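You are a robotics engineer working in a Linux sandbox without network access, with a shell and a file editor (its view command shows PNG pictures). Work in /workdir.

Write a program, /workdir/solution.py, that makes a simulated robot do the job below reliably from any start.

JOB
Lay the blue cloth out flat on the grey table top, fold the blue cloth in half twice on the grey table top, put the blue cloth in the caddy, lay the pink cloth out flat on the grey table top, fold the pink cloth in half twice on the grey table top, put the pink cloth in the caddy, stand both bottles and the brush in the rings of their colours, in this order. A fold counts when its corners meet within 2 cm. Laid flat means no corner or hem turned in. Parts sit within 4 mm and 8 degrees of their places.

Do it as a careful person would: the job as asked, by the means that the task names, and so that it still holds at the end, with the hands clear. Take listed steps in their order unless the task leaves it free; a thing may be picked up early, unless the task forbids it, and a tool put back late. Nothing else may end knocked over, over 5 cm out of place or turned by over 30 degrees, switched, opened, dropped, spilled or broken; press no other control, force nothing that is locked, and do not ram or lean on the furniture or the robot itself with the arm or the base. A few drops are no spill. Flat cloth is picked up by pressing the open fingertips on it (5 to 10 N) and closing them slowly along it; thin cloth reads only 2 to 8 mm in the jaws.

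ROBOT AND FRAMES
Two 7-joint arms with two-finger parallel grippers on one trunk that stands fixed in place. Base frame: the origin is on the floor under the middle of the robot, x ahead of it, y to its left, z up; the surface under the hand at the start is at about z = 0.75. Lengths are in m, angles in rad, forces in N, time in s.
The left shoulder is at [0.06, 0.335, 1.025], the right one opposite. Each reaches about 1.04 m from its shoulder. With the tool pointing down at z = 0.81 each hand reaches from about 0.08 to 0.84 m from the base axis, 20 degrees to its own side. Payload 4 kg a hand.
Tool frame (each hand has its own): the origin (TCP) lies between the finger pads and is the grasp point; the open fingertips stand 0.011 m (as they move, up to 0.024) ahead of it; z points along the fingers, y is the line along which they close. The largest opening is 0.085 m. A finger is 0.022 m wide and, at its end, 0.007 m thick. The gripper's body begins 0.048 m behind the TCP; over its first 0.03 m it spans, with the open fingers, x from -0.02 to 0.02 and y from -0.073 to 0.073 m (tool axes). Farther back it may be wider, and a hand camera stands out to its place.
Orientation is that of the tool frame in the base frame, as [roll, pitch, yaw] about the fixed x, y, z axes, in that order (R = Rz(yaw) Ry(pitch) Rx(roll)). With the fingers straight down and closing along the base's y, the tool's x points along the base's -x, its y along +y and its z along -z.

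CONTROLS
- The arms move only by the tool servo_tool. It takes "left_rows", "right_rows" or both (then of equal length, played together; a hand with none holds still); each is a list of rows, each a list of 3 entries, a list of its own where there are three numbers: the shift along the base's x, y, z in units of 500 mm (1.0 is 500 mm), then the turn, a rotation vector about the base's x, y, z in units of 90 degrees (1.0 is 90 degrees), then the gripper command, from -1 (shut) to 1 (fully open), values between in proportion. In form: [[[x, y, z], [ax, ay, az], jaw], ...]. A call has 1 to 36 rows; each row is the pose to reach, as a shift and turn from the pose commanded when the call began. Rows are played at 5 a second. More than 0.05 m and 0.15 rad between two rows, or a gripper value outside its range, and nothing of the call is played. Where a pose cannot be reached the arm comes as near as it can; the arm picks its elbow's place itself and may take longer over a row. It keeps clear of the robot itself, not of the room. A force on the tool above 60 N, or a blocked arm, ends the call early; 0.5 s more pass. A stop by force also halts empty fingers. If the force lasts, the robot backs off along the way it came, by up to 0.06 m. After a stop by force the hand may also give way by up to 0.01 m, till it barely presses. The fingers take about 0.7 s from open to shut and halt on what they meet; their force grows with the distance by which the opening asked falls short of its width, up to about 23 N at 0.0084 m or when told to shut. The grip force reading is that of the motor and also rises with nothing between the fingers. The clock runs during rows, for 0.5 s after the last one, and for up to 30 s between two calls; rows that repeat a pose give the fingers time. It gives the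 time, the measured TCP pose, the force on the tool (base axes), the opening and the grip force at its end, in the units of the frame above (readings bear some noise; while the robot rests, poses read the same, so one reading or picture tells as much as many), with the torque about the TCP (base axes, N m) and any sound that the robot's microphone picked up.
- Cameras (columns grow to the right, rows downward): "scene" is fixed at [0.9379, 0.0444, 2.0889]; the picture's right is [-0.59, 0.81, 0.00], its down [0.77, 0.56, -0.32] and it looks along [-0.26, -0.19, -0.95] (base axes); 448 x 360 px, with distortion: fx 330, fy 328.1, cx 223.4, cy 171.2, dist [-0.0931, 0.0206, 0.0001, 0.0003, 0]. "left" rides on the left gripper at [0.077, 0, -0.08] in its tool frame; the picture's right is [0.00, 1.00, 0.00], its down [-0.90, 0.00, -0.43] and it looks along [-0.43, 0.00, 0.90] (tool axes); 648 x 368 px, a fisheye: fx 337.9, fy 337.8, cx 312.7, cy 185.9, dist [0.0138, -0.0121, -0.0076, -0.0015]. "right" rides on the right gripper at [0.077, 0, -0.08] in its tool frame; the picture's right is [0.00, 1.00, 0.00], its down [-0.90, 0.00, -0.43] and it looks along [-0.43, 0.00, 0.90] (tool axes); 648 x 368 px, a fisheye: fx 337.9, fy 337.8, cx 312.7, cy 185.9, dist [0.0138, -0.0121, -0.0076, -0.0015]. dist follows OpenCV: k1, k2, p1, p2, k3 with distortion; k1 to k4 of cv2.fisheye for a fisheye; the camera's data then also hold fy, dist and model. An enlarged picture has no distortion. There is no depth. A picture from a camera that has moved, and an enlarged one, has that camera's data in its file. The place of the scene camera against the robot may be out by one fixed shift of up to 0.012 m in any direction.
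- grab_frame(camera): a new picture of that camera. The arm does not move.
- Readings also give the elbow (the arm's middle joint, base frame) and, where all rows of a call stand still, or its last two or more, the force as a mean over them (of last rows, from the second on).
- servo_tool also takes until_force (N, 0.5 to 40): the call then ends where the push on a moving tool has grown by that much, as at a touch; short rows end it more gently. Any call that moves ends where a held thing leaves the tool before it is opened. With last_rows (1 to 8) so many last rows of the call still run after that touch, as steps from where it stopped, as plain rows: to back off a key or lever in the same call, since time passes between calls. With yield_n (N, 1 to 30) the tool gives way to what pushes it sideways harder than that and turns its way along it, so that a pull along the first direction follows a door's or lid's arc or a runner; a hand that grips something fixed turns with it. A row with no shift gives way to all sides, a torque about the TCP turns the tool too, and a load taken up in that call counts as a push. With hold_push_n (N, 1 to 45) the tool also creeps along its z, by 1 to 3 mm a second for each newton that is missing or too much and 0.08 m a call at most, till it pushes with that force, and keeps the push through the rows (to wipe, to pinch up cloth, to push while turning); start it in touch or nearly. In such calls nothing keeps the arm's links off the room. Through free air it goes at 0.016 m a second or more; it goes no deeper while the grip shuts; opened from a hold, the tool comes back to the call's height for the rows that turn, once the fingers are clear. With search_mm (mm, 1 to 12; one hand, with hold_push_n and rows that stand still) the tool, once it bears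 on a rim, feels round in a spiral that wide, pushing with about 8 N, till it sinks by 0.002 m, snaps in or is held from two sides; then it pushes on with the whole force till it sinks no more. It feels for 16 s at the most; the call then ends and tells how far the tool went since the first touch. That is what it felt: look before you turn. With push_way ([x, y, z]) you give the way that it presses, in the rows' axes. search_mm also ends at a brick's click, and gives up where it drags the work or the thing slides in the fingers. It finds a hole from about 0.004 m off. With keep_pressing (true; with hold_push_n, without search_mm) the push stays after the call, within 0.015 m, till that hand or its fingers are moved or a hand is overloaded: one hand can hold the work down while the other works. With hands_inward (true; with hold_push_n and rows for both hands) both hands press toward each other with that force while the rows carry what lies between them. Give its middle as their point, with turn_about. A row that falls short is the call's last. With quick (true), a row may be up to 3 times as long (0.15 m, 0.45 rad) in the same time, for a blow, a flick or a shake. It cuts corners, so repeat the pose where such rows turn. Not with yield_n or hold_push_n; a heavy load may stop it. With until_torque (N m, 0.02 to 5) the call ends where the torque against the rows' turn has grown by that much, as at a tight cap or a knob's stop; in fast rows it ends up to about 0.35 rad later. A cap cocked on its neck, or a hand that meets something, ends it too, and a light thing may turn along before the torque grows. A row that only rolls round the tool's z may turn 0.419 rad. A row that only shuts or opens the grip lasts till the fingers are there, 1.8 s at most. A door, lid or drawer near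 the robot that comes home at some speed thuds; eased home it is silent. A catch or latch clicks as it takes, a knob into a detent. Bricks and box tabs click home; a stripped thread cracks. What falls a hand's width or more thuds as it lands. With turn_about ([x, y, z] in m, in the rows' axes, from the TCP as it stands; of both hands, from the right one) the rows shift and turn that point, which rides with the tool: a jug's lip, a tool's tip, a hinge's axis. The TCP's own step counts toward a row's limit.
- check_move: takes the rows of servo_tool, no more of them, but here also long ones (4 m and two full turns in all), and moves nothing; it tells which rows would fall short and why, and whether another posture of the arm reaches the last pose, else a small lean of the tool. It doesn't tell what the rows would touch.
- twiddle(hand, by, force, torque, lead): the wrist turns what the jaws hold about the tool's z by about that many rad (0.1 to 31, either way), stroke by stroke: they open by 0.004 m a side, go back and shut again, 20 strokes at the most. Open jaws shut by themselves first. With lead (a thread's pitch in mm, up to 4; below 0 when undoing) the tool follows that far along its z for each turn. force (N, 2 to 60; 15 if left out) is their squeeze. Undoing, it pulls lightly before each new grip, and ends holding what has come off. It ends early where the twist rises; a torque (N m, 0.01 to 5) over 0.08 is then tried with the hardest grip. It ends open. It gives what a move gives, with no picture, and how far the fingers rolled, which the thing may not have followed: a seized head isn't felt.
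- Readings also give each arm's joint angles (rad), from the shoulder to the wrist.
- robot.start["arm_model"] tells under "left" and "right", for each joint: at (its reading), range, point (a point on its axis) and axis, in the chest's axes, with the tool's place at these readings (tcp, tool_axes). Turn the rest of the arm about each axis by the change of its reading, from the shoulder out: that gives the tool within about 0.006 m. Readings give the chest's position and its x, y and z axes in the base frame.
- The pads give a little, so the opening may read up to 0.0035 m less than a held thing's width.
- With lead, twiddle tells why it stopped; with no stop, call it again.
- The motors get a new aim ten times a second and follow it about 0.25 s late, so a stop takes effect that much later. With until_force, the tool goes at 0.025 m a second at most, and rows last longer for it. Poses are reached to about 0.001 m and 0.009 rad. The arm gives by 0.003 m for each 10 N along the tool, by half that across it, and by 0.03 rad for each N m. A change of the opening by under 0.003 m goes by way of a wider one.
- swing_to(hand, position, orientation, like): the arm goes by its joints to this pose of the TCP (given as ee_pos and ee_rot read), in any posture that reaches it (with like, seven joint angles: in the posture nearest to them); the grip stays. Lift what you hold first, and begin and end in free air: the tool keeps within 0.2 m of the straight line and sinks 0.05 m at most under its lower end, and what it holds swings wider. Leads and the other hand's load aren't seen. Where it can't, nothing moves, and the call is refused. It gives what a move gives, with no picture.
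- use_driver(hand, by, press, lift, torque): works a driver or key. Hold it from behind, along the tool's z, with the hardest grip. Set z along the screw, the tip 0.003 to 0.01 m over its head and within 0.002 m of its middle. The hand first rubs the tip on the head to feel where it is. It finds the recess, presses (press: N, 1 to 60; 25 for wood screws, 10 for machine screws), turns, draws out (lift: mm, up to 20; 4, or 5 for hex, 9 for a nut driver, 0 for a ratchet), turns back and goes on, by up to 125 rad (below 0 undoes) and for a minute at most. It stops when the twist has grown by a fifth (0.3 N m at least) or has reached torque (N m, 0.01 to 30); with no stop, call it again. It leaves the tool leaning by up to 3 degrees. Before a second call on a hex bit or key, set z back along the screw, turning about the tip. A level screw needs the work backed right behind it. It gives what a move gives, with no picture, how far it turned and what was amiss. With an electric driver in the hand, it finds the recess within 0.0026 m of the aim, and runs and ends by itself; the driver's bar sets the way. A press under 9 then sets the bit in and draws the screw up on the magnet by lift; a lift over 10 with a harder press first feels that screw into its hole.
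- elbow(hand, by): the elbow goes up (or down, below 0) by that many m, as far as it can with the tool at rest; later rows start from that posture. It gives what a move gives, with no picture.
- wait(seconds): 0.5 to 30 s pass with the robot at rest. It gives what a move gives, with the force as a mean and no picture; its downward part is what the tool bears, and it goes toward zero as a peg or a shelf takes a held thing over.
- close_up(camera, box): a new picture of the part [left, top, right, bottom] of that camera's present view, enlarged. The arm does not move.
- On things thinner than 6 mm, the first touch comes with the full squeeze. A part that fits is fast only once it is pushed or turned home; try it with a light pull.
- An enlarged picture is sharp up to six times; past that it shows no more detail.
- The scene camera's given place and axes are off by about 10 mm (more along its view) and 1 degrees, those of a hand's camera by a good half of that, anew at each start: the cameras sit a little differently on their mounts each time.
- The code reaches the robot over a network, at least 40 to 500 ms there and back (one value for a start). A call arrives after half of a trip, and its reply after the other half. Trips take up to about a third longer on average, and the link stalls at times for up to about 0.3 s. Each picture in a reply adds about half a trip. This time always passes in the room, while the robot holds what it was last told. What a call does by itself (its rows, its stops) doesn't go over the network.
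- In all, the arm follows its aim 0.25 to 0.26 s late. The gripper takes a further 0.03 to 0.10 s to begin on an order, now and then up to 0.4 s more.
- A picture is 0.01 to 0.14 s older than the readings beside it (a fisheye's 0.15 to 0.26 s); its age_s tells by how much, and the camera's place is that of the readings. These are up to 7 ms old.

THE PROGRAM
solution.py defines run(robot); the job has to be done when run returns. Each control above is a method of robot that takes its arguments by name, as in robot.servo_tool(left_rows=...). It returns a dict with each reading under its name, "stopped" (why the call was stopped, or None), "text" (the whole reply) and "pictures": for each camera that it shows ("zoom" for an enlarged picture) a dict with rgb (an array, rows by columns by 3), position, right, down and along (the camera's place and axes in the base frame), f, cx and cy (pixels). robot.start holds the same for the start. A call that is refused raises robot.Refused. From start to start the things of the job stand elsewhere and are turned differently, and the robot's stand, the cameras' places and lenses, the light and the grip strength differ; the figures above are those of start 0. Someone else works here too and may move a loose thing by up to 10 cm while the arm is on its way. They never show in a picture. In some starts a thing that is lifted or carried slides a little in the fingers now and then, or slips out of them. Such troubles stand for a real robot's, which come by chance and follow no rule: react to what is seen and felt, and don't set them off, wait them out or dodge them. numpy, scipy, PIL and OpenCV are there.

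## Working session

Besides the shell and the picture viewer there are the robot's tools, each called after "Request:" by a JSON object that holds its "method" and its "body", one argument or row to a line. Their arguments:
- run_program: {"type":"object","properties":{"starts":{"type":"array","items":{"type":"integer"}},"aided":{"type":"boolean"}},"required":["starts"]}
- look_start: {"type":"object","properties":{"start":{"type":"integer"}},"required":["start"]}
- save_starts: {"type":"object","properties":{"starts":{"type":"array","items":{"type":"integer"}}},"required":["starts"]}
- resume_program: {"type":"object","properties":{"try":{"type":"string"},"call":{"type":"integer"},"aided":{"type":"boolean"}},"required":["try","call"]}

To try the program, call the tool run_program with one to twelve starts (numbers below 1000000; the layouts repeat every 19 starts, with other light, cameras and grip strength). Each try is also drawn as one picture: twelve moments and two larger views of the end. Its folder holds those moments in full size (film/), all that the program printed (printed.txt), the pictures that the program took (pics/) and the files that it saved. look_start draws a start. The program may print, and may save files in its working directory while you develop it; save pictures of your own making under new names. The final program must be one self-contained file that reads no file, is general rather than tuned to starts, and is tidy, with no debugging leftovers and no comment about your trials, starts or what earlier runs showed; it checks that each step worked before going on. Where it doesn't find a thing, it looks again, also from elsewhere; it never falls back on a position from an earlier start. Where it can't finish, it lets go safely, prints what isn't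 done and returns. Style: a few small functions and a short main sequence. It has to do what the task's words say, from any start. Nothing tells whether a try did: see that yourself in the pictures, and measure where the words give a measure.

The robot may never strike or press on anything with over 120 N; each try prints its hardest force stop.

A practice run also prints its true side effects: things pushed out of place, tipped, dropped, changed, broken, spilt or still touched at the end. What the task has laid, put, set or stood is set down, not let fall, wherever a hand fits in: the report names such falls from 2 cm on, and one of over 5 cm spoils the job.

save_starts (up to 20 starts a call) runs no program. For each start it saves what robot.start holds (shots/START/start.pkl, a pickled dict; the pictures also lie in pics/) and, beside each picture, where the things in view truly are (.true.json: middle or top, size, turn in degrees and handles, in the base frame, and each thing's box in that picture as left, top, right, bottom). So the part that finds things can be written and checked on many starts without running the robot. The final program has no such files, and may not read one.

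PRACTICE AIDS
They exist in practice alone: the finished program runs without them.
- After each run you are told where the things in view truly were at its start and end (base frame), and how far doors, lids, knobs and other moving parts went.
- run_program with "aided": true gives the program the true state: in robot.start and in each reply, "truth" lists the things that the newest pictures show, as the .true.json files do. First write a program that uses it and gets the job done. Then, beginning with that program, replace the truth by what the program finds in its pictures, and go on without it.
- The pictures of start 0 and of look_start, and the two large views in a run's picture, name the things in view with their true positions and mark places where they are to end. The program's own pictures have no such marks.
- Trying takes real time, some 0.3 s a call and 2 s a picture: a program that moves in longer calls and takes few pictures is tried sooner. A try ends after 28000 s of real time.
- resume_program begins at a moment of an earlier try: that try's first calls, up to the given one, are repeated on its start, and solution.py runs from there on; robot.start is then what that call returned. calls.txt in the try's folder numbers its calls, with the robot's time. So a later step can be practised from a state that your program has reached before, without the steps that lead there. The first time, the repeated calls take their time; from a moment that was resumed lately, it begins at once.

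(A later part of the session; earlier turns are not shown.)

Request:
{"method": "run_program", "body": {
  "starts": [2,5,9,11,14,16,0,6],
  "aided": true
}}

```text
start 2: the program ran to its end; ended at 280 s after 135 calls; force stops 0; side effects: none; picture: runs/050_start2/film.png
truly, at the start (base frame, m): blue cloth middle [0.361, 0.48, 0.768], its own corners [[0.378, 0.494, 0.751], [0.392, 0.423, 0.761], [0.373, 0.483, 0.801], [0.404, 0.559, 0.751]], 27% lying open; grey table top top [0.65, 0.1, 0.75], turned 90.0 degrees; caddy top [0.472, -0.165, 0.754], turned -90.0 degrees; pink cloth middle [0.599, 0.326, 0.767], its own corners [[0.555, 0.405, 0.751], [0.559, 0.308, 0.751], [0.698, 0.228, 0.751], [0.672, 0.368, 0.757]], 28% lying open; spray bottle middle [0.287, -0.34, 0.81], turned -95.0 degrees; polish bottle middle [0.52, -0.365, 0.795], turned 34.0 degrees; dusting brush middle [0.481, -0.429, 0.798], turned 127.0 degrees; panel caddy middle [0.472, -0.188, 0.77], turned -90.0 degrees
truly, at the end (base frame, m): blue cloth middle [0.554, -0.16, 0.758], its own corners [[0.485, -0.113, 0.759], [0.5, -0.082, 0.763], [0.496, -0.102, 0.755], [0.498, -0.11, 0.755]], 28% lying open; grey table top top [0.65, 0.1, 0.75], turned 90.0 degrees; caddy top [0.472, -0.165, 0.754], turned -90.0 degrees; pink cloth middle [0.606, 0.565, 0.764], its own corners [[0.615, 0.516, 0.751], [0.719, 0.607, 0.751], [0.508, 0.528, 0.777], [0.603, 0.619, 0.763]], 28% lying open; spray bottle middle [0.287, -0.34, 0.81], turned -95.0 degrees; polish bottle middle [0.52, -0.365, 0.795], turned 34.0 degrees; dusting brush middle [0.481, -0.429, 0.798], turned 127.0 degrees; panel caddy middle [0.472, -0.188, 0.77], turned -90.0 degrees

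start 5: the program ran to its end; ended at 277 s after 136 calls; force stops 0; side effects: none; picture: runs/050_start5/film.png
truly, at the start (base frame, m): blue cloth middle [0.425, 0.339, 0.772], its own corners [[0.422, 0.344, 0.751], [0.38, 0.241, 0.751], [0.364, 0.308, 0.775], [0.488, 0.398, 0.751]], 26% lying open; grey table top top [0.7, 0.05, 0.75], turned 90.0 degrees; caddy top [0.522, -0.215, 0.754], turned -90.0 degrees; pink cloth middle [0.648, 0.31, 0.765], its own corners [[0.597, 0.372, 0.751], [0.613, 0.289, 0.751], [0.729, 0.2, 0.751], [0.736, 0.335, 0.757]], 29% lying open; spray bottle middle [0.369, -0.431, 0.81], turned 168.0 degrees; polish bottle middle [0.559, -0.424, 0.795], turned 92.0 degrees; dusting brush middle [0.443, -0.436, 0.798], turned -8.0 degrees; panel caddy middle [0.522, -0.238, 0.77], turned -90.0 degrees
truly, at the end (base frame, m): blue cloth middle [0.605, -0.207, 0.76], its own corners [[0.548, -0.14, 0.762], [0.537, -0.158, 0.762], [0.548, -0.141, 0.755], [0.542, -0.143, 0.755]], 24% lying open; grey table top top [0.7, 0.05, 0.75], turned 90.0 degrees; caddy top [0.522, -0.215, 0.754], turned -90.0 degrees; pink cloth middle [0.657, 0.502, 0.763], its own corners [[0.583, 0.468, 0.751], [0.683, 0.505, 0.766], [0.719, 0.511, 0.751], [0.755, 0.453, 0.751]], 22% lying open; spray bottle middle [0.369, -0.431, 0.81], turned 168.0 degrees; polish bottle middle [0.559, -0.424, 0.795], turned 92.0 degrees; dusting brush middle [0.443, -0.436, 0.798], turned -8.0 degrees; panel caddy middle [0.522, -0.238, 0.77], turned -90.0 degrees

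start 9: the program ran to its end; ended at 555 s after 184 calls; force stops 0; side effects: none; picture: runs/050_start9/film.png
truly, at the start (base frame, m): blue cloth middle [0.477, 0.29, 0.768], its own corners [[0.486, 0.304, 0.751], [0.509, 0.229, 0.756], [0.486, 0.31, 0.782], [0.515, 0.418, 0.751]], 31% lying open; grey table top top [0.75, -0.05, 0.75], turned 90.0 degrees; caddy top [0.572, -0.315, 0.754], turned -90.0 degrees; pink cloth middle [0.727, 0.277, 0.767], its own corners [[0.65, 0.295, 0.751], [0.702, 0.241, 0.751], [0.854, 0.24, 0.751], [0.782, 0.353, 0.754]], 30% lying open; spray bottle middle [0.512, -0.562, 0.81], turned 56.0 degrees; polish bottle middle [0.412, -0.576, 0.795], turned -147.0 degrees; dusting brush middle [0.664, -0.53, 0.798], turned -167.0 degrees
truly, at the end (base frame, m): blue cloth middle [0.54, 0.001, 0.752], its own corners [[0.652, -0.134, 0.751], [0.645, 0.123, 0.762], [0.414, 0.132, 0.751], [0.419, -0.12, 0.759]], 90% lying open; grey table top top [0.75, -0.05, 0.75], turned 90.0 degrees; caddy top [0.572, -0.315, 0.754], turned -90.0 degrees; pink cloth middle [0.7, 0.353, 0.761], its own corners [[0.777, 0.367, 0.751], [0.636, 0.41, 0.754], [0.764, 0.455, 0.751], [0.753, 0.37, 0.751]], 33% lying open; spray bottle middle [0.512, -0.562, 0.81], turned 56.0 degrees; polish bottle middle [0.412, -0.576, 0.795], turned -147.0 degrees; dusting brush middle [0.664, -0.53, 0.798], turned -167.0 degrees; panel caddy middle [0.572, -0.338, 0.77], turned -90.0 degrees

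start 11: the program ran to its end; ended at 392 s after 175 calls; force stops 0; side effects: none; picture: runs/050_start11/film.png
truly, at the start (base frame, m): blue cloth middle [0.436, 0.144, 0.766], its own corners [[0.45, 0.117, 0.751], [0.409, 0.06, 0.751], [0.415, 0.149, 0.78], [0.508, 0.253, 0.751]], 31% lying open; grey table top top [0.7, -0.1, 0.75], turned 90.0 degrees; caddy top [0.522, -0.365, 0.754], turned -90.0 degrees; pink cloth middle [0.685, 0.169, 0.765], its own corners [[0.606, 0.187, 0.751], [0.673, 0.145, 0.751], [0.807, 0.158, 0.751], [0.749, 0.232, 0.756]], 26% lying open; spray bottle middle [0.375, -0.606, 0.81], turned 175.0 degrees; polish bottle middle [0.55, -0.559, 0.795], turned 77.0 degrees; dusting brush middle [0.482, -0.604, 0.798], turned -145.0 degrees
truly, at the end (base frame, m): blue cloth middle [0.597, -0.362, 0.76], its own corners [[0.523, -0.328, 0.773], [0.54, -0.322, 0.758], [0.511, -0.325, 0.764], [0.543, -0.298, 0.755]], 25% lying open; grey table top top [0.7, -0.1, 0.75], turned 90.0 degrees; caddy top [0.522, -0.365, 0.754], turned -90.0 degrees; pink cloth middle [0.658, 0.316, 0.762], its own corners [[0.717, 0.325, 0.751], [0.688, 0.282, 0.751], [0.581, 0.386, 0.751], [0.624, 0.352, 0.75]], 28% lying open; spray bottle middle [0.375, -0.606, 0.81], turned 175.0 degrees; polish bottle middle [0.55, -0.559, 0.795], turned 77.0 degrees; dusting brush middle [0.482, -0.604, 0.798], turned -145.0 degrees; panel caddy middle [0.522, -0.388, 0.77], turned -90.0 degrees

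start 14: the program ran to its end; ended at 314 s after 150 calls; force stops 0; side effects: blue cloth on the floor; picture: runs/050_start14/film.png
truly, at the start (base frame, m): blue cloth middle [0.448, 0.39, 0.767], its own corners [[0.469, 0.42, 0.75], [0.461, 0.337, 0.761], [0.494, 0.379, 0.771], [0.503, 0.508, 0.751]], 30% lying open; grey table top top [0.75, 0.05, 0.75], turned 90.0 degrees; caddy top [0.572, -0.215, 0.754], turned -90.0 degrees; pink cloth middle [0.718, 0.288, 0.767], its own corners [[0.655, 0.356, 0.751], [0.69, 0.27, 0.751], [0.825, 0.217, 0.751], [0.811, 0.322, 0.754]], 24% lying open; spray bottle middle [0.409, -0.465, 0.81], turned 55.0 degrees; polish bottle middle [0.475, -0.488, 0.795], turned -49.0 degrees; dusting brush middle [0.533, -0.412, 0.798], turned 164.0 degrees; panel caddy middle [0.572, -0.238, 0.77], turned -90.0 degrees
truly, at the end (base frame, m): grey table top top [0.75, 0.05, 0.75], turned 90.0 degrees; caddy top [0.572, -0.215, 0.754], turned -90.0 degrees; pink cloth middle [0.715, 0.467, 0.767], its own corners [[0.704, 0.389, 0.751], [0.637, 0.506, 0.776], [0.79, 0.53, 0.751], [0.792, 0.464, 0.752]], 28% lying open; spray bottle middle [0.409, -0.465, 0.81], turned 55.0 degrees; polish bottle middle [0.475, -0.488, 0.795], turned -49.0 degrees; dusting brush middle [0.533, -0.412, 0.798], turned 164.0 degrees; panel caddy middle [0.572, -0.238, 0.77], turned -90.0 degrees

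start 16: the program ran to its end; ended at 301 s after 145 calls; force stops 0; side effects: none; picture: runs/050_start16/film.png
truly, at the start (base frame, m): blue cloth middle [0.509, 0.434, 0.771], its own corners [[0.515, 0.445, 0.751], [0.514, 0.364, 0.754], [0.488, 0.458, 0.79], [0.587, 0.515, 0.751]], 27% lying open; grey table top top [0.8, 0.1, 0.75], turned 90.0 degrees; caddy top [0.622, -0.165, 0.754], turned -90.0 degrees; pink cloth middle [0.743, 0.467, 0.765], its own corners [[0.669, 0.495, 0.751], [0.732, 0.446, 0.751], [0.868, 0.435, 0.751], [0.806, 0.519, 0.753]], 26% lying open; spray bottle middle [0.497, -0.365, 0.81], turned -149.0 degrees; polish bottle middle [0.756, -0.383, 0.795], turned 154.0 degrees; dusting brush middle [0.596, -0.387, 0.798], turned 62.0 degrees; panel caddy middle [0.622, -0.188, 0.77], turned -90.0 degrees
truly, at the end (base frame, m): blue cloth middle [0.704, -0.129, 0.771], its own corners [[0.652, -0.11, 0.777], [0.655, -0.076, 0.761], [0.69, -0.026, 0.785], [0.692, -0.037, 0.799]], 26% lying open; grey table top top [0.8, 0.1, 0.75], turned 90.0 degrees; caddy top [0.622, -0.165, 0.754], turned -90.0 degrees; pink cloth middle [0.743, 0.467, 0.765], its own corners [[0.669, 0.495, 0.751], [0.732, 0.446, 0.751], [0.868, 0.435, 0.751], [0.806, 0.519, 0.753]], 26% lying open; spray bottle middle [0.497, -0.365, 0.81], turned -149.0 degrees; polish bottle middle [0.756, -0.383, 0.795], turned 154.0 degrees; dusting brush middle [0.596, -0.387, 0.798], turned 62.0 degrees; panel caddy middle [0.622, -0.188, 0.77], turned -90.0 degrees

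start 0: the program ran to its end; ended at 289 s after 127 calls; force stops 0; side effects: none; picture: runs/050_start0/film.png
truly, at the start (base frame, m): blue cloth middle [0.459, 0.261, 0.766], its own corners [[0.471, 0.272, 0.751], [0.48, 0.179, 0.751], [0.438, 0.265, 0.786], [0.472, 0.394, 0.752]], 31% lying open; grey table top top [0.75, -0.1, 0.75], turned 90.0 degrees; caddy top [0.572, -0.365, 0.754], turned -90.0 degrees; pink cloth middle [0.72, 0.175, 0.767], its own corners [[0.639, 0.203, 0.751], [0.68, 0.13, 0.751], [0.837, 0.171, 0.752], [0.807, 0.206, 0.754]], 22% lying open; spray bottle middle [0.379, -0.553, 0.81], turned 123.0 degrees; polish bottle middle [0.619, -0.582, 0.795], turned -88.0 degrees; dusting brush middle [0.44, -0.643, 0.798], turned -67.0 degrees; panel caddy middle [0.572, -0.388, 0.77], turned -90.0 degrees
truly, at the end (base frame, m): blue cloth middle [0.446, -0.029, 0.753], its own corners [[0.391, 0.09, 0.758], [0.427, -0.171, 0.753], [0.442, -0.149, 0.769], [0.437, 0.094, 0.753]], 42% lying open; grey table top top [0.75, -0.1, 0.75], turned 90.0 degrees; caddy top [0.572, -0.365, 0.754], turned -90.0 degrees; pink cloth middle [0.684, 0.29, 0.761], its own corners [[0.715, 0.326, 0.751], [0.775, 0.246, 0.751], [0.663, 0.386, 0.751], [0.675, 0.374, 0.751]], 21% lying open; spray bottle middle [0.379, -0.553, 0.81], turned 123.0 degrees; polish bottle middle [0.619, -0.582, 0.795], turned -88.0 degrees; dusting brush middle [0.44, -0.643, 0.798], turned -67.0 degrees; panel caddy middle [0.572, -0.388, 0.77], turned -90.0 degrees

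start 6: the program ran to its end; ended at 256 s after 132 calls; force stops 0; side effects: none; picture: runs/050_start6/film.png
truly, at the start (base frame, m): blue cloth middle [0.502, 0.325, 0.768], its own corners [[0.487, 0.328, 0.75], [0.522, 0.232, 0.751], [0.475, 0.324, 0.786], [0.547, 0.396, 0.751]], 26% lying open; grey table top top [0.8, 0.0, 0.75], turned 90.0 degrees; caddy top [0.622, -0.265, 0.754], turned -90.0 degrees; pink cloth middle [0.726, 0.273, 0.767], its own corners [[0.648, 0.304, 0.751], [0.676, 0.23, 0.751], [0.846, 0.251, 0.751], [0.802, 0.329, 0.754]], 27% lying open; spray bottle middle [0.45, -0.465, 0.81], turned -89.0 degrees; polish bottle middle [0.63, -0.496, 0.795], turned 54.0 degrees; dusting brush middle [0.521, -0.492, 0.798], turned -50.0 degrees; panel caddy middle [0.622, -0.288, 0.77], turned -90.0 degrees
truly, at the end (base frame, m): blue cloth middle [0.704, -0.257, 0.758], its own corners [[0.649, -0.188, 0.756], [0.65, -0.189, 0.755], [0.63, -0.211, 0.757], [0.661, -0.197, 0.757]], 27% lying open; grey table top top [0.8, 0.0, 0.75], turned 90.0 degrees; caddy top [0.622, -0.265, 0.754], turned -90.0 degrees; pink cloth middle [0.731, 0.456, 0.766], its own corners [[0.675, 0.405, 0.754], [0.749, 0.386, 0.751], [0.807, 0.444, 0.751], [0.774, 0.505, 0.751]], 22% lying open; spray bottle middle [0.45, -0.465, 0.81], turned -89.0 degrees; polish bottle middle [0.63, -0.496, 0.795], turned 54.0 degrees; dusting brush middle [0.521, -0.492, 0.798], turned -50.0 degrees; panel caddy middle [0.622, -0.288, 0.77], turned -90.0 degrees
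```

```bash
cd /workdir; python3 dev/brief.py
```

```text
050_start0 
  pink t=18 4#12:24 w2.8 
  blue t=44 6#24:32 w2.2 7#34:41 18#67:40 w1.6,1.9 20#81:60 (propped [0.0084, 0.0085]) w6.9,2.3 21#93:100{96 z13} w2.4,2.1 22#104:97{94 z15} w29.1 23#111:96{93 z15} (propped [0.0053, 0.0071]) w2.5,0.0 (propped [0.0068]) w1.8 24#127:42
050_start11 
  pink t=18 4#12:27 w2.2 !#22 travel l m82  the arm was blocked (upper  
  blue t=55 8#28:30 w2.2 9#38:33 20#71:32 w0.0,1.8 21#82:38 (propped [0.0083]) w1.9,2.4 23#97:45 (propped [0.0084]) w2.2,2.5 !#103 move l m77 the arm was blocked (upper a !#103 move r m74 the arm was blocked (upper a !#104 move l m296 the arm was blocked (upper a !#104 move r m293 the arm was blocked (upper a 25#111:34 (propped [0.0102]) w2.1,1.8 26#123:70 w1.7,2.0 27#134:98{97 z13} w28.9 28#141:97{95 z13} w2.0,2.1 29#152:50{F1 15,17} (propped [0.0048]) w2.1,2.0 30#164:26 w2.6 31#175:25{F2 43/42}
050_start14 
  pink t=15 4#12:27 (propped [0.0089]) w7.5 
  blue t=41 6#25:33 w2.1 7#35:37 18#68:37 (propped [0.007]) w1.9,2.3 19#80:59 (propped [0.0063]) w1.9,2.4 20#92:70 !#93 travel l m109  !#93 travel r m88  21#96:70 !#97 travel l m98  !#97 travel r m91  22#100:70 w2.0,2.0 23#111:88 (propped [0.0084]) w7.7,1.9 24#123:86 (propped [0.0089]) w1.7,2.1 !#131 move l m399 the held thing left the tool !#131 move r m400 the held thing left the tool Sr (CRASH <run_path>.Unfinished: the blue cloth is not to be seen)
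050_start16 
  blue t=14 4#12:29 w2.0 5#22:36 16#55:37 (propped [0.008]) w1.6,1.9 18#70:57 w1.9,2.1 19#81:55 (propped [0.0081]) w1.9,2.5 20#93:81 w2.1,1.8 21#104:98{95 z13} w28.4 22#111:96{94 z13} w1.9,1.1 23#122:51{F1 12,39} w2.2,1.4 24#133:27{F2 50/50} (propped [0.0063]) w1.3 25#145:28{F1 38,18}
050_start2 
  pink t=13 4#12:31 w1.9 
  blue t=42 6#24:29 w2.3 7#34:37 18#67:36 (propped [0.006, 0.007]) w2.0,1.7 19#79:73 (propped [0.0052]) w1.6,2.0 20#91:97{95 z16} w28.3 21#98:96{94 z16} w2.1,1.6 22#109:50{F1 11,2} w0.8,2.1 w2.1 23#123:27 (propped [0.0059]) w2.4 24#135:29{F2 35/34}
050_start5 
  pink t=16 4#12:31 (propped [0.0061]) w2.1 
  blue t=52 8#29:27 w1.8 9#39:45 20#72:46 (propped [0.0085]) w2.0,2.8 21#84:68 (propped [0.0057]) w2.2,2.0 22#96:96{94 z14} w28.9 23#103:96{93 z14} w1.5,1.6 24#114:50{F1 17,13} w2.4,1.7 25#125:26 w2.9 26#136:25{F2 21/21}
050_start6 
  pink t=15 4#12:26 (propped [0.0089]) w3.1 
  blue t=47 6#25:26 w2.4 7#35:37 18#68:34 w3.2,2.3 19#79:51 w1.9,2.2 20#90:100{97 z13} w28.8 21#97:99{95 z13} (propped [0.0052]) w1.6,2.1 22#109:51{F1 2,16} (propped [0.0055]) w1.4,1.4 23#121:27{F2 47/47} w2.3 24#132:28{F2 34/34}
050_start9 
  pink t=19 4#12:31 w2.1 
  blue t=46 6#24:31 w2.0 7#34:52 18#67:51 (propped [0.008]) w1.5,1.7 20#82:61 (propped [0.0052, 0.0065]) w2.7,2.4 21#94:74 (propped [0.008]) w2.0,2.9 22#106:90 (propped [0.0066]) w2.3,2.0 23#118:98{96 z14} w2.0,2.1 24#129:95{93 z17} (propped [0.0064]) w2.4,2.8 25#141:98{96 z16} w2.7,2.1 26#152:94{91 z14} (propped [0.0065]) w2.1,2.1 27#164:97{95 z20} (propped [0.0082, 0.0067]) w1.8,2.2 28#176:96{93 z15} w2.8,2.5 (CRASH <run_path>.Unfinished: the blue cloth does not lie flat)
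```

```bash
cd /workdir; ls dev; wc -l dev/*.py; cat dev/a_core.py
```

```text
a_core.py
all.py
b_see.py
brief.py
c_cloth.py
d_fold.py
debug.py
e_parts.py
f_stand.py
last.sh
mk.sh
mont.py
old
ortho.py
p.py
parts.sh
raw.py
sheet.py
show.sh
sub.py
v.sh
x.py
x_blue.py
x_parts.py
y.py
z.py
  198 dev/a_core.py
   12 dev/all.py
  104 dev/b_see.py
   23 dev/brief.py
  312 dev/c_cloth.py
  107 dev/d_fold.py
   83 dev/debug.py
   89 dev/e_parts.py
  162 dev/f_stand.py
   13 dev/mont.py
   27 dev/ortho.py
    1 dev/p.py
   13 dev/raw.py
   11 dev/sheet.py
   14 dev/sub.py
   15 dev/x.py
   13 dev/x_blue.py
   14 dev/x_parts.py
   38 dev/y.py
   14 dev/z.py
 1263 total
"""Flattens, folds and stows two cloths, then stands two bottles and a brush in their rings.

A pose is [x, y, z of the shut fingertips, yaw, tip toward x, tip toward y, opening], its angles in degrees.
"""
import itertools
from collections import namedtuple

import cv2
import numpy as np
from scipy.ndimage import gaussian_filter1d, minimum_filter1d
from scipy.optimize import least_squares, minimize
from scipy.spatial.transform import Rotation

TABLE = 0.75
OPEN = 0.085
HANDS = ("left", "right")
SIDE = {"left": 1, "right": -1}
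OTHER = {"left": "right", "right": "left"}
SHOULDER = {hand: np.array([0.06, 0.335 * SIDE[hand], 1.025]) for hand in HANDS}
ARM_LENGTH, HAND_LENGTH, FINGERTIP = 0.715, 0.334, 0.024
X, Y, Z = np.eye(3)
# Side offset and yaw of a resting hand. A high yaw keeps the left elbow in, clear of the wall.
REST = {"left": (0.23, 250), "right": (-0.3, -150)}
BRISK = dict(speed=0.35, spin=16, quick=True)


class Unfinished(Exception):
    """A step of the job could not be done."""


# ---------------------------------------------------------------- geometry

def norm(v):
    return np.linalg.norm(v, axis=-1)


def unit(v):
    return np.asarray(v, float) / (norm(v)[..., None] + 1e-12)


def across(v):
    return np.array([-v[1], v[0]])


def heading(degrees):
    return np.array([np.cos(np.radians(degrees)), np.sin(np.radians(degrees))])


def bearing(v):
    return np.degrees(np.arctan2(v[1], v[0]))


def nearest(angle, to, period=360):
    return to + (angle - to + period / 2) % period - period / 2


def at(xy, height):
    return np.array([xy[0], xy[1], TABLE + height])


def attitude(yaw, tip_x=0.0, tip_y=0.0):
    """Fingers down, then tipped; at yaw 0 they close along y and the camera is on the robot's side."""
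    return (Rotation.from_rotvec([tip_y, -tip_x, 0], degrees=True)
            * Rotation.from_euler("ZY", [yaw, 180], degrees=True))


def make_pose(xy, height, yaw, tip=(0, 0), opening=0.0):
    return np.array([*at(xy, height), yaw, *tip, opening])


def changed(pose, shift=(0, 0), rise=0.0, tip=(0, 0), opening=None):
    return pose + [*shift, rise, 0, *tip, 0 if opening is None else opening - pose[6]]


def outward(hand, xy):
    return unit(np.asarray(xy[:2]) - SHOULDER[hand][:2])


def behind(pose, distance):
    return pose[:3] - distance * attitude(*pose[3:6]).apply(Z)


def stretch(hand, pose):
    return norm(behind(pose, HAND_LENGTH) - SHOULDER[hand])


def in_reach(hand, pose):
    return stretch(hand, pose) < ARM_LENGTH


def reaching(hand, pose):
    """The pose with the fingers tipped away from the shoulder as far as it takes to reach it."""
    poses = [changed(pose, tip=tip * outward(hand, pose)) for tip in range(0, 70, 3)]
    return next((pose for pose in poses if in_reach(hand, pose)), poses[-1])


def wrist_allows(hand, xy, yaw):
    return -2 < (yaw - bearing(outward(hand, xy))) * SIDE[hand] < 325


# ---------------------------------------------------------------- the robot

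class Rig:
    """The robot, with the commanded pose of each hand and the measured error of each camera mount."""

    def __init__(self, robot):
        self.robot, self.reply = robot, robot.start
        self.pose, self.mount = {}, {}
        self.between = self.reply["left_ee_pos"][1] - REST["left"][0]
        for hand in HANDS:
            yaw = SIDE[hand] * (160 - np.degrees(self.reply[hand + "_joint angles"][6]))
            self.read_pose(hand, yaw, min(OPEN, self.width(hand)))

    def width(self, hand):
        return self.reply[hand + "_width"]

    def measured(self, hand):
        turn = Rotation.from_euler("xyz", self.reply[hand + "_ee_rot"])
        return self.reply[hand + "_ee_pos"] + FINGERTIP * turn.apply(Z), turn

    def read_pose(self, hand, near_yaw, opening):
        place, turn = self.measured(hand)
        fingers = turn.apply(Z)
        tip = unit(fingers[:2]) * np.degrees(np.arccos(np.clip(-fingers[2], -1, 1)))
        yaw = bearing((attitude(0) * attitude(0, *tip).inv() * turn).apply(-X))
        self.pose[hand] = np.array([*place, nearest(yaw, near_yaw), *tip, opening])

    def miss(self, hand, pose):
        """How far the hand is from a pose, a turn counted over a lever of 0.13 m."""
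        place, turn = self.measured(hand)
        return max(norm(place - pose[:3]), 0.13 * (turn * attitude(*pose[3:6]).inv()).magnitude())

    def rows(self, paths):
        def row(start, pose):
            turn = (attitude(*pose[3:6]) * attitude(*start[3:6]).inv()).as_rotvec()
            shift, jaw = behind(pose, FINGERTIP) - behind(start, FINGERTIP), np.clip(2 * pose[6] / OPEN - 1, -1, 1)
            return [(shift / 0.5).tolist(), (turn / (np.pi / 2)).tolist(), float(jaw)]
        return {hand + "_rows": [row(self.pose[hand], pose) for pose in path] for hand, path in paths.items()}

    def sampled(self, paths, speed, spin):
        paths = {hand: np.vstack([self.pose[hand], *path]) for hand, path in paths.items()}
        legs = np.array([np.diff(path, axis=0) for path in paths.values()])
        counts = np.maximum(norm(legs[..., :3]) * 5 / speed, norm(legs[..., 3:6]) / spin).max(axis=0)
        knots = np.r_[0, np.cumsum(np.maximum(1, np.ceil(counts)))]
        return {hand: np.array([np.interp(np.arange(1, knots[-1] + 1), knots, c) for c in path.T]).T
                for hand, path in paths.items()}

    def move(self, paths, speed=0.22, spin=7, **options):
        """Takes one hand or both through their lists of poses; tells whether they arrived."""
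        paths = self.sampled(paths, speed, spin)
        for first in range(0, max(map(len, paths.values())), 36):
            part = {hand: path[first:first + 36] for hand, path in paths.items()}
            self.reply = self.robot.servo_tool(**self.rows(part), **options)
            for hand, path in part.items():
                self.pose[hand] = path[-1]
                settled = speed <= 0.1 or f"{hand} hand" in self.reply["text"]
                if self.reply["stopped"] or self.miss(hand, path[-1]) > (0.0018 if settled else 0.008):
                    self.read_pose(hand, path[-1, 3], path[-1, 6])
            if self.reply["stopped"]:
                return False
        return all(self.miss(hand, path[-1]) < 0.012 for hand, path in paths.items())

    def wait(self, seconds):
        self.reply = self.robot.wait(seconds=seconds)

    def picture(self, camera, box=None):
        reply = self.robot.close_up(camera=camera, box=box) if box else self.robot.grab_frame(camera=camera)
        return remounted(reply["pictures"]["zoom" if box else camera], self.mount.get(camera, np.zeros(6)))


def rest_pose(rig, hand):
    return make_pose((0.52, rig.between + REST[hand][0]), 0.26, REST[hand][1], opening=OPEN)


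def travel(rig, goals, height=0.12):
    """Takes hands up, over and down to their goals, and a hand with none to rest; tells whether they arrived."""
    resting = [h for h in HANDS if h not in goals and rig.miss(h, rest_pose(rig, h)) > 0.02]
    ends = {h: goals.get(h, rest_pose(rig, h)) for h in HANDS}

    def above(hand, poses):
        pose, gap = poses[hand], (poses[hand] - poses[OTHER[hand]])[:2]
        return reaching(hand, changed(pose, unit(gap) * max(0, 0.2 - norm(gap)) / 2, max(0, TABLE + height - pose[2])))
    paths = {h: [above(h, rig.pose), above(h, ends), ends[h]] for h in [*goals, *resting]}
    if paths:
        rig.move(paths, **BRISK)
    for hand in resting:
        straighten(rig, hand)
    return all(rig.miss(hand, goal) < 0.012 for hand, goal in goals.items())


def straighten(rig, hand):
    """Swings a resting arm back to a plain posture if its elbow has wandered."""
    pose, joints = rest_pose(rig, hand), rig.reply[hand + "_joint angles"]
    if rig.miss(hand, pose) > 0.02 or joints[1] < 0.1 or not -0.6 < joints[2] < 1.4:
        rig.reply = rig.robot.swing_to(hand=hand, position=behind(pose, FINGERTIP).tolist(),
                                       orientation=attitude(*pose[3:6]).as_euler("xyz").tolist(),
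                                       like=[0.3, 0.4, 0.1, 1.4, 0, 1.35, float(np.radians(160 - abs(pose[3])))])
        rig.read_pose(hand, pose[3], rig.pose[hand][6])
```

```bash
cd /workdir; cat dev/b_see.py dev/c_cloth.py
```

```text
# ---------------------------------------------------------------- cameras

CAMERA_ON_TOOL = np.array([0.077, 0.0, -0.08 - FINGERTIP])
WIDE, NARROW = [130, 30, 496, 230], [170, 20, 456, 240]
LEFT_VIEW = dict(yaw=180, slant=(-5, 14), distance=0.36)
# Hue, its tolerance and the least saturation, in OpenCV's units.
COLOURS = {"blue": (106, 9, 95), "pink": (169, 9, 50),
           "teal": (87, 8, 75), "red": (1, 5, 85), "yellow": (23, 7, 100)}


def axes(pic):
    return np.array([pic["right"], pic["down"], pic["along"]])


def remounted(pic, error):
    """The picture with its camera shifted and turned by the error of the mount."""
    right, down, along = Rotation.from_rotvec(error[3:]).as_matrix().T @ axes(pic)
    return dict(pic, position=pic["position"] + error[:3] @ axes(pic), right=right, down=down, along=along)


def lens(pic):
    matrix = np.array([[pic["f"], 0, pic["cx"]], [0, pic.get("fy", pic["f"]), pic["cy"]], [0, 0, 1]])
    return cv2.fisheye if pic.get("model") == "fisheye" else cv2, matrix, np.array(pic.get("dist", [0.0] * 4))


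def rays(pic, pixels):
    model, matrix, dist = lens(pic)
    flat = model.undistortPoints(np.asarray(pixels, float).reshape(-1, 1, 2), matrix, dist).reshape(-1, 2)
    return unit(flat @ axes(pic)[:2] + pic["along"])


def on_plane(pic, pixels, height):
    way = rays(pic, pixels)
    return (pic["position"] + way * (TABLE + height - pic["position"][2]) / np.minimum(way[:, 2:], -0.01))[:, :2]


def pixels_of(pic, points):
    """Where points are in a picture that has no distortion."""
    seen = (points - pic["position"]) @ axes(pic).T
    return pic["f"] * seen[..., :2] / np.maximum(seen[..., 2:], 0.01) + [pic["cx"], pic["cy"]]


def colour_mask(pic, colour):
    """Pixels of that colour, after the cast that the grey things show is taken out."""
    rgb = cv2.GaussianBlur(pic["rgb"], (0, 0), 0.8)
    grey = cv2.inRange(cv2.cvtColor(rgb, cv2.COLOR_RGB2HSV), (0, 0, 50), (180, 80, 245))
    cast = np.array(cv2.mean(rgb, grey)[:3]) + 1
    hsv = cv2.cvtColor((rgb * (cast.min() / cast)).astype(np.uint8), cv2.COLOR_RGB2HSV).astype(int)
    hue, tolerance, saturation = COLOURS[colour]
    near = np.abs((hsv[..., 0] - hue + 90) % 180 - 90) <= tolerance
    return (near & (hsv[..., 1] >= saturation) & (hsv[..., 2] >= 18)).astype(np.uint8)


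def view(rig, hand, xy, distance=0.42, yaw=90, slant=(0, 0), box=WIDE):
    """A hand camera's picture of a place on the table, from as nearly above as the arm reaches."""
    def pose(extra):
        tip = slant + extra * outward(hand, xy) - 15 * heading(yaw * SIDE[hand])
        gaze = attitude(yaw * SIDE[hand], *tip).apply(CAMERA_ON_TOOL + distance * np.array([-0.259, 0, 0.966]))
        return np.array([*(at(xy, 0) - gaze), yaw * SIDE[hand], *tip, OPEN])
    poses = [pose(extra) for extra in range(0, 46, 3)]
    goal = next((p for p in poses if in_reach(hand, p)), poses[-1])
    travel(rig, {hand: goal})
    rig.wait(0.5)
    return rig.picture(hand, box)


def outlooks(rig, xy):
    """The hands' pictures of the table round xy, from one place after another."""
    for shift in ((0, 0), (0, -0.15), (-0.15, 0), (0.15, 0), (0, 0.3), (0, 0.6)):
        spot = np.add(xy, shift)
        yield view(rig, "left", spot, **LEFT_VIEW) if spot[1] > rig.between + 0.1 else view(rig, "right", spot)


def features(pic):
    grey = cv2.createCLAHE(4.0, (8, 8)).apply(cv2.cvtColor(pic["rgb"], cv2.COLOR_RGB2GRAY))
    points, codes = cv2.SIFT_create(4000, contrastThreshold=0.01).detectAndCompute(grey, None)
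    return np.array([point.pt for point in points]), codes


def matches(first, second):
    pairs = [a for a, b in cv2.BFMatcher().knnMatch(first[1], second[1], 2) if a.distance < 0.75 * b.distance]
    return first[0][[m.queryIdx for m in pairs]], second[0][[m.trainIdx for m in pairs]]


def calibrate(rig, hand, xy):
    """Finds the mount error with which four views of the cloth's weave at xy agree."""
    yaws = (30, 80, 130, 200) if hand == "right" else (290, 255, 215, 175)
    views = zip((0.3, 0.24, 0.36, 0.27), yaws, ((20, 0), (0, -10 * SIDE[hand]), (0, 0), (-8, 0)))
    pics = [view(rig, hand, xy, *style, NARROW) for style in views]
    found = [features(pic) for pic in pics]
    pairs = [(i, j, *matches(found[i], found[j])) for i, j in itertools.combinations(range(len(pics)), 2)]

    def gaps(error):
        true = [remounted(pic, error) for pic in pics]
        return np.concatenate([0.05 * error] + [
            unit(np.cross(rays(true[i], a), rays(true[j], b))) @ (true[i]["position"] - true[j]["position"])
            for i, j, a, b in pairs if len(a)])
    error = np.zeros(6)
    for scale in (0.003, 0.0005):
        error = least_squares(gaps, error, loss="cauchy", f_scale=scale).x
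    if np.sum(np.abs(gaps(error)) < 0.0005) > 100 and norm(error[:3]) < 0.02 and norm(error[3:]) < 0.035:
        rig.mount[hand] = error


# ---------------------------------------------------------------- seeing cloth

CLOTH = 0.26  # side of a cloth
STEP = 0.002  # spacing of the points of an outline


def area(outline):
    return cv2.contourArea(outline.astype(np.float32))


def middle(outline):
    return (outline.min(axis=0) + outline.max(axis=0)) / 2


def depth_in(outline, xy):
    return cv2.pointPolygonTest(outline.astype(np.float32), (float(xy[0]), float(xy[1])), True)


def cloth_outline(pic, colour, height=0.003):
    """The cloth's outline on the table, anticlockwise, and whether all of it is in the picture."""
    mask = cv2.morphologyEx(colour_mask(pic, colour), cv2.MORPH_CLOSE, np.ones((3, 3)))
    blobs = cv2.findContours(mask, cv2.RETR_EXTERNAL, cv2.CHAIN_APPROX_NONE)[0]
    if not blobs:
        return None, False
    pixels = max(blobs, key=cv2.contourArea)[:, 0]
    points = on_plane(pic, gaussian_filter1d(pixels.astype(float), 1.0, axis=0, mode="wrap"), height)
    if area(points) < 0.003:
        return None, False
    run = np.r_[0, np.cumsum(norm(np.diff(points, axis=0)))]
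    outline = np.array([np.interp(np.arange(0, run[-1], STEP), run, c) for c in points.T]).T
    return outline, pixels.min() > 0 and (pixels < np.array(mask.shape[::-1]) - 1).all()


def locate_cloth(rig, colour):
    """Roughly where the cloth lies, by the scene camera or else by looking about with the hands."""
    travel(rig, {})
    outline, _ = cloth_outline(rig.picture("scene"), colour, 0.015)
    for hand, xy in (("left", (0.55, 0.25)), ("right", (0.55, 0.0)), ("right", (0.55, -0.3))):
        if outline is None:
            view(rig, hand, xy)
            outline, _ = cloth_outline(rig.picture(hand), colour, 0.015)
    if outline is None:
        raise Unfinished(f"the {colour} cloth is not to be seen")
    return middle(outline)


def see_cloth(rig, colour, xy, hand="right"):
    """The outline of the cloth, which is expected near xy."""
    for _ in range(4):
        style = dict(yaw=180, slant=(-5, 14), distance=0.36) if hand == "left" else {}
        outline, whole = cloth_outline(view(rig, hand, xy, **style), colour)
        if whole and norm(middle(outline) - xy) < 0.08:
            return outline
        xy = locate_cloth(rig, colour) if outline is None else middle(outline)
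    raise Unfinished(f"there is no clear view of the {colour} cloth")


def tips(outline):
    """The outline's points: their index, and how much each looks like a corner of the cloth (0 to 1)."""
    def angles(reach):
        back, ahead = (np.roll(outline, k, axis=0) - outline for k in (reach, -reach))
        return (bearing(back.T) - bearing(ahead.T)) % 360
    fine, plain, broad = angles(4), angles(9), angles(22)
    found = np.flatnonzero((plain == minimum_filter1d(plain, 17, mode="wrap")) & (plain < 145))
    unlike = (np.maximum(0, fine - 105) / 35) ** 2 + ((plain - 88) / 40) ** 2 + ((broad - 88) / 35) ** 2
    return [(i, 1 / (1 + unlike[i])) for i in found]


def fit_box(outline):
    """Corners of the four straight sides that fit the outline: near right, far right, far left, near left."""
    centre, size, angle = cv2.minAreaRect(outline.astype(np.float32))
    ways = [heading(nearest(angle, 0, 90) + turn) for turn in (180, 270, 0, 90)]
    lines = []
    for way in ways:
        out, along = (outline - centre) @ way, (outline - centre) @ across(way)
        side = (out > 0) & (np.abs(along) < 0.8 * np.abs(along).max())
        if side.sum() < 2:
            side = out > 0
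        dx, dy, x, y = cv2.fitLine(outline[side].astype(np.float32) * 1000, cv2.DIST_L1, 0, 0.01, 0.001).ravel()
        lines.append(np.cross([x / 1000, y / 1000, 1], [dx, dy, 0]))
    meets = np.cross(lines, np.roll(lines, -1, axis=0))
    return meets[:, :2] / (meets[:, 2:] + 1e-12)


def box_faults(outline, box):
    """The length of each side, the gap at each corner, and the outline's largest stray from the box."""
    sides = norm(box - np.roll(box, -1, axis=0))
    gaps = np.array([norm(outline - corner).min() for corner in box])
    return sides, gaps, max(abs(depth_in(box, point)) for point in outline)


# ---------------------------------------------------------------- handling cloth

FLAP = 0.021  # an edge swept in over this width stands up between the fingers without doubling over
HEM = 0.036  # width of the edge that a pinch takes
PINCH = 0.05  # opening with which a pinch begins
SHUTTING = (0, 0, *np.linspace(0, 1, 8), 1)


def holds_cloth(rig, hand):
    return rig.width(hand) > 0.0008


def leaning(xy, yaw, back, lean, opening=0.0):
    """Fingertips on the table at xy, the wrist leaning toward `back`."""
    return make_pose(xy, 0.011 * abs(np.sin(np.radians(lean))), yaw, -lean * back, opening)


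def grip_pose(hand, xy, yaw, back, leans):
    """A pinch at xy with the first of the leans that the arm reaches."""
    poses = [leaning(xy, yaw, back, lean, PINCH) for lean in leans]
    return next((pose for pose in poses if in_reach(hand, pose)), None)


def pair_poses(left, right):
    """Pinches for both hands that close across the line between them, or None if the hands cannot."""
    gap, poses = norm(left - right), {}
    for hand, xy, back in (("left", left, unit(left - right)), ("right", right, unit(right - left))):
        yaw, least = nearest(bearing(-back), 270 * SIDE[hand]), np.interp(gap, (0.09, 0.16), (12, 4))
        if not wrist_allows(hand, xy, yaw):
            yaw, least = yaw - 180 * SIDE[hand], np.interp(gap, (0.12, 0.21), (32, 6))
        poses[hand] = grip_pose(hand, xy, yaw, back, [*np.arange(least, 32, 4), *([0, -6, -12] if gap > 0.19 else [])])
        if poses[hand] is None:
            return None
    return poses


def pinch_spot(outline, tip, way):
    """Where to pinch near a tip, closing across `way`, so that the inner finger stands on cloth."""
    offsets = np.arange(-0.07, 0.071, STEP)
    for inset in (0.018, 0.024, 0.03, 0.036, 0.042):
        on = [s for s in offsets if depth_in(outline, tip + inset * way + s * across(way)) > 0]
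        if len(on) * STEP > 0.038:
            break
    if not on:
        return tip + 0.02 * unit(middle(outline) - tip)
    offset = on[0] + 0.009 if abs(on[0]) < abs(on[-1]) else on[-1] - 0.009
    return tip + inset * way + offset * across(way)


def drawn_back(opening):
    """How far open fingertips stand behind shut ones."""
    return 0.013 * (max(0, opening - 0.015) / 0.07) ** 2


def gather(rig, poses, sweeps, shares=SHUTTING):
    """Presses the open fingertips down and shuts them, each hand shifting by its sweep; gives the hands that hold."""
    def press(hands, first, shares):
        def closing(hand, share):
            opening, before = (1 - np.array([share, first])) * poses[hand][6]
            rise = rig.pose[hand][2] - poses[hand][2] + drawn_back(before) - drawn_back(opening)
            return changed(poses[hand], share * sweeps.get(hand, np.zeros(2)), rise, opening=opening)
        rig.move({h: [closing(h, share) for share in shares] for h in hands}, hold_push_n=9)

    rig.move({h: [changed(pose, rise=0.002 - drawn_back(pose[6]))] for h, pose in poses.items()}, speed=0.05)
    press(poses, 0, shares)
    propped = [hand for hand in poses if rig.width(hand) > 0.0045 and shares[-1] == 1]
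    if propped:
        log("NOTE propped", [rig.width(h) for h in propped])
        press(propped, 1, (0.6, 0.6, 0.8, 1, 1))
    rig.move({h: [changed(rig.pose[h], rise=0.025)] for h in poses}, speed=0.1)
    return [hand for hand in poses if holds_cloth(rig, hand)]


def approach(rig, poses):
    return travel(rig, {h: changed(pose, rise=0.03) for h, pose in poses.items()})


def pinch(rig, poses):
    return gather(rig, poses, {}) if approach(rig, poses) else []


def sweeping(clamps, way, opening):
    """Poses and sweeps with which the inner finger stays on its clamp while the outer one comes along `way`."""
    return ({h: changed(pose, -way * opening / 2, opening=opening) for h, pose in clamps.items()},
            dict.fromkeys(clamps, way * opening / 2))


def withdraw(rig, hand):
    """Takes an empty hand away from the other one, which stays."""
    away = unit((rig.pose[hand] - rig.pose[OTHER[hand]])[:2])
    rig.move({hand: [reaching(hand, changed(rig.pose[hand], 0.06 * away, 0.06, opening=PINCH)),
                     changed(rest_pose(rig, hand), (0, 0.08 * SIDE[hand]))]}, **BRISK)


def let_go(rig, hands, way, depth):
    """Opens away from the cloth, unrolls the pinched hem along `way` with a rising finger, and pats it down."""
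    stations = ((0, 0), (0, 0), (0.35, 0.17 * depth), (0.7, 0.3 * depth), (0.9, 0.3 * depth), (0.85, -0.003), (0.85, 0.03))
    rig.move({h: [changed(rig.pose[h], (0.55 + share) * depth * way, rise, opening=1.1 * depth) for share, rise in stations]
              for h in hands}, speed=0.06)


def trail(rig, hand, start, end):
    """Lets the cloth hang from one hand, then draws it out on the table from start to end."""
    way, yaw = unit(end - start), nearest(bearing(end - start) + 90, 205 * SIDE[hand], 180)
    up = changed(rig.pose[hand], 0.25 * (start - rig.pose[hand][:2]), 0.22)
    top = make_pose(start, 0.37, yaw, 25 * outward(hand, start))
    if rig.move({hand: [reaching(hand, up), reaching(hand, top)]}, spin=12, quick=True):
        rig.move({hand: [reaching(hand, make_pose(end - 0.03 * way, 0.036, yaw)),
                         reaching(hand, make_pose(end, 0.009, yaw))]}, speed=0.18)
    let_go(rig, [hand], way, HEM)


def spread(rig, place, front):
    """Lifts the cloth with both hands, pulls it taut and draws it onto the table over the front edge."""
    yaws = {hand: nearest(90, rig.pose[hand][3] - bearing(rig.pose["left"] - rig.pose["right"]) + 90, 180)
            for hand in HANDS}
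    top, far = (place[0] - 0.06, CLOTH + 0.03, 0), place[0] + CLOTH / 2

    def pose(hand, gap, lean, x, height, tip):
        y = place[1] + max(0, gap - 0.22) / 2 + SIDE[hand] * gap / 2
        return make_pose((x, y), height, yaws[hand], (tip, -lean * SIDE[hand]))

    def path(hand, gap, stations):
        leans = range(20 if abs(yaws[hand]) < 180 and gap < 0.21 else 8, 26, 2)
        lean = next((lean for lean in leans if in_reach(hand, pose(hand, gap, lean, far + 0.04, 0.04, 0))), 26)
        return [reaching(hand, pose(hand, gap, lean, *station)) for station in stations]

    def move(gap, *stations, **options):
        return rig.move({hand: path(hand, gap, stations) for hand in HANDS}, **options)

    def apart():
        return norm(rig.pose["left"][:2] - rig.pose["right"][:2])
    if move(apart(), (top[0], 0.22, 0), top):
        if apart() < 0.16:
            rig.wait(0.5)
        move(1.36 * CLOTH, top, speed=0.025, until_force=3)
    held = [hand for hand in HANDS if holds_cloth(rig, hand)]
    if len(held) == 2:
        move(apart() - 0.006, (front - 0.05, 0.27, -15), (front - 0.05, 0.18, -20),
             (far - 0.07, 0.026, 0), (far - 0.025, 0.006, 0), speed=0.15)
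        let_go(rig, HANDS, X[:2], HEM)
        return []
    return held


def best_single(outline, hand, dice):
    """A pinch for one hand at the likeliest corner within its reach."""
    centre, choices = middle(outline), []
    for i, likeness in tips(outline):
        way = unit(outline[norm(outline - outline[i]) < 0.03].mean(axis=0) - outline[i])
        choices.append((likeness + 3 * norm(outline[i] - centre) + dice(), outline[i] + 0.02 * way, across(way)))
    choices.sort(key=lambda choice: -choice[0])
    for _, xy, back in choices + [(0, centre, -outward(hand, centre))]:
        back = -back if back @ outward(hand, xy) > 0 else back
        pose = grip_pose(hand, xy, nearest(bearing(back), 205 * SIDE[hand], 180), back, range(0, 25, 4))
        if pose is not None:
            return {hand: pose}
    return None


def best_pair(outline, last, dice):
    """Pinches at the two tips likeliest to be neighbouring corners, other than those held last."""
    choices = []
    for (i, first), (j, second) in itertools.combinations(tips(outline), 2):
        gap = norm(outline[i] - outline[j])
        if gap > 0.14:
            straight = gap / (STEP * min(j - i, len(outline) - j + i))
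            again = sum(norm(last - outline[k]).min() < 0.06 for k in (i, j)) if len(last) == 2 else 0
            handy = abs(outline[i, 1] - outline[j, 1]) / gap
            score = (first + second + 2 * straight + 1 / (1 + ((gap - 0.25) / 0.05) ** 2)
                     + 0.25 * handy - 0.2 * again ** 2 + dice())
            choices.append((score, *sorted((outline[i], outline[j]), key=lambda p: -p[1])))
    for _, left, right in sorted(choices, key=lambda choice: -choice[0]):
        way = unit(left - right)
        poses = pair_poses(pinch_spot(outline, left, -way), pinch_spot(outline, right, way))
        if poses:
            return poses
    return None


def fetch(rig, colour, start, end):
    """Takes the cloth from where it lies with the left hand and draws it out from start to end."""
    random = np.random.default_rng(0)
    xy = locate_cloth(rig, colour)
    for attempt in range(6):
        outline = see_cloth(rig, colour, xy, "left")
        xy, poses = middle(outline), best_single(outline, "left", lambda: random.normal(0, 0.2 * attempt))
        if poses and pinch(rig, poses):
            return trail(rig, "left", start, end)
    raise Unfinished(f"the {colour} cloth could not be picked up")


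def is_flat(outline):
    sides, gaps, stray = box_faults(outline, fit_box(outline))
    return np.abs(sides - CLOTH).max() < 0.014 and gaps.max() < 0.0095 and stray < 0.011


def flatten(rig, colour, place, front):
    """Spreads the cloth again and again, by ever better corners, till it lies flat; gives its outline."""
    random, last = np.random.default_rng(int(rig.reply["time"])), []
    for attempt in range(ROUNDS):
        outline = see_cloth(rig, colour, place)
        if is_flat(outline):
            return outline

        def dice():
            return random.normal(0, min(0.3, 0.04 * attempt))
        poses = best_pair(outline, last, dice) or best_single(outline, "left", dice) or best_single(outline, "right", dice)
        if not poses:
            break
        held = pinch(rig, poses)
        last = []
        if len(held) == 2:
            held = spread(rig, place, front)
            last = [] if held else np.array([rig.pose[h][:2] - [0.035, 0] for h in HANDS])
        if held:
            withdraw(rig, OTHER[held[0]])
            trail(rig, held[0], place + [0, 0.03 - 0.14 * SIDE[held[0]]], place + [0, 0.03 + 0.12 * SIDE[held[0]]])
    raise Unfinished(f"the {colour} cloth does not lie flat")
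```

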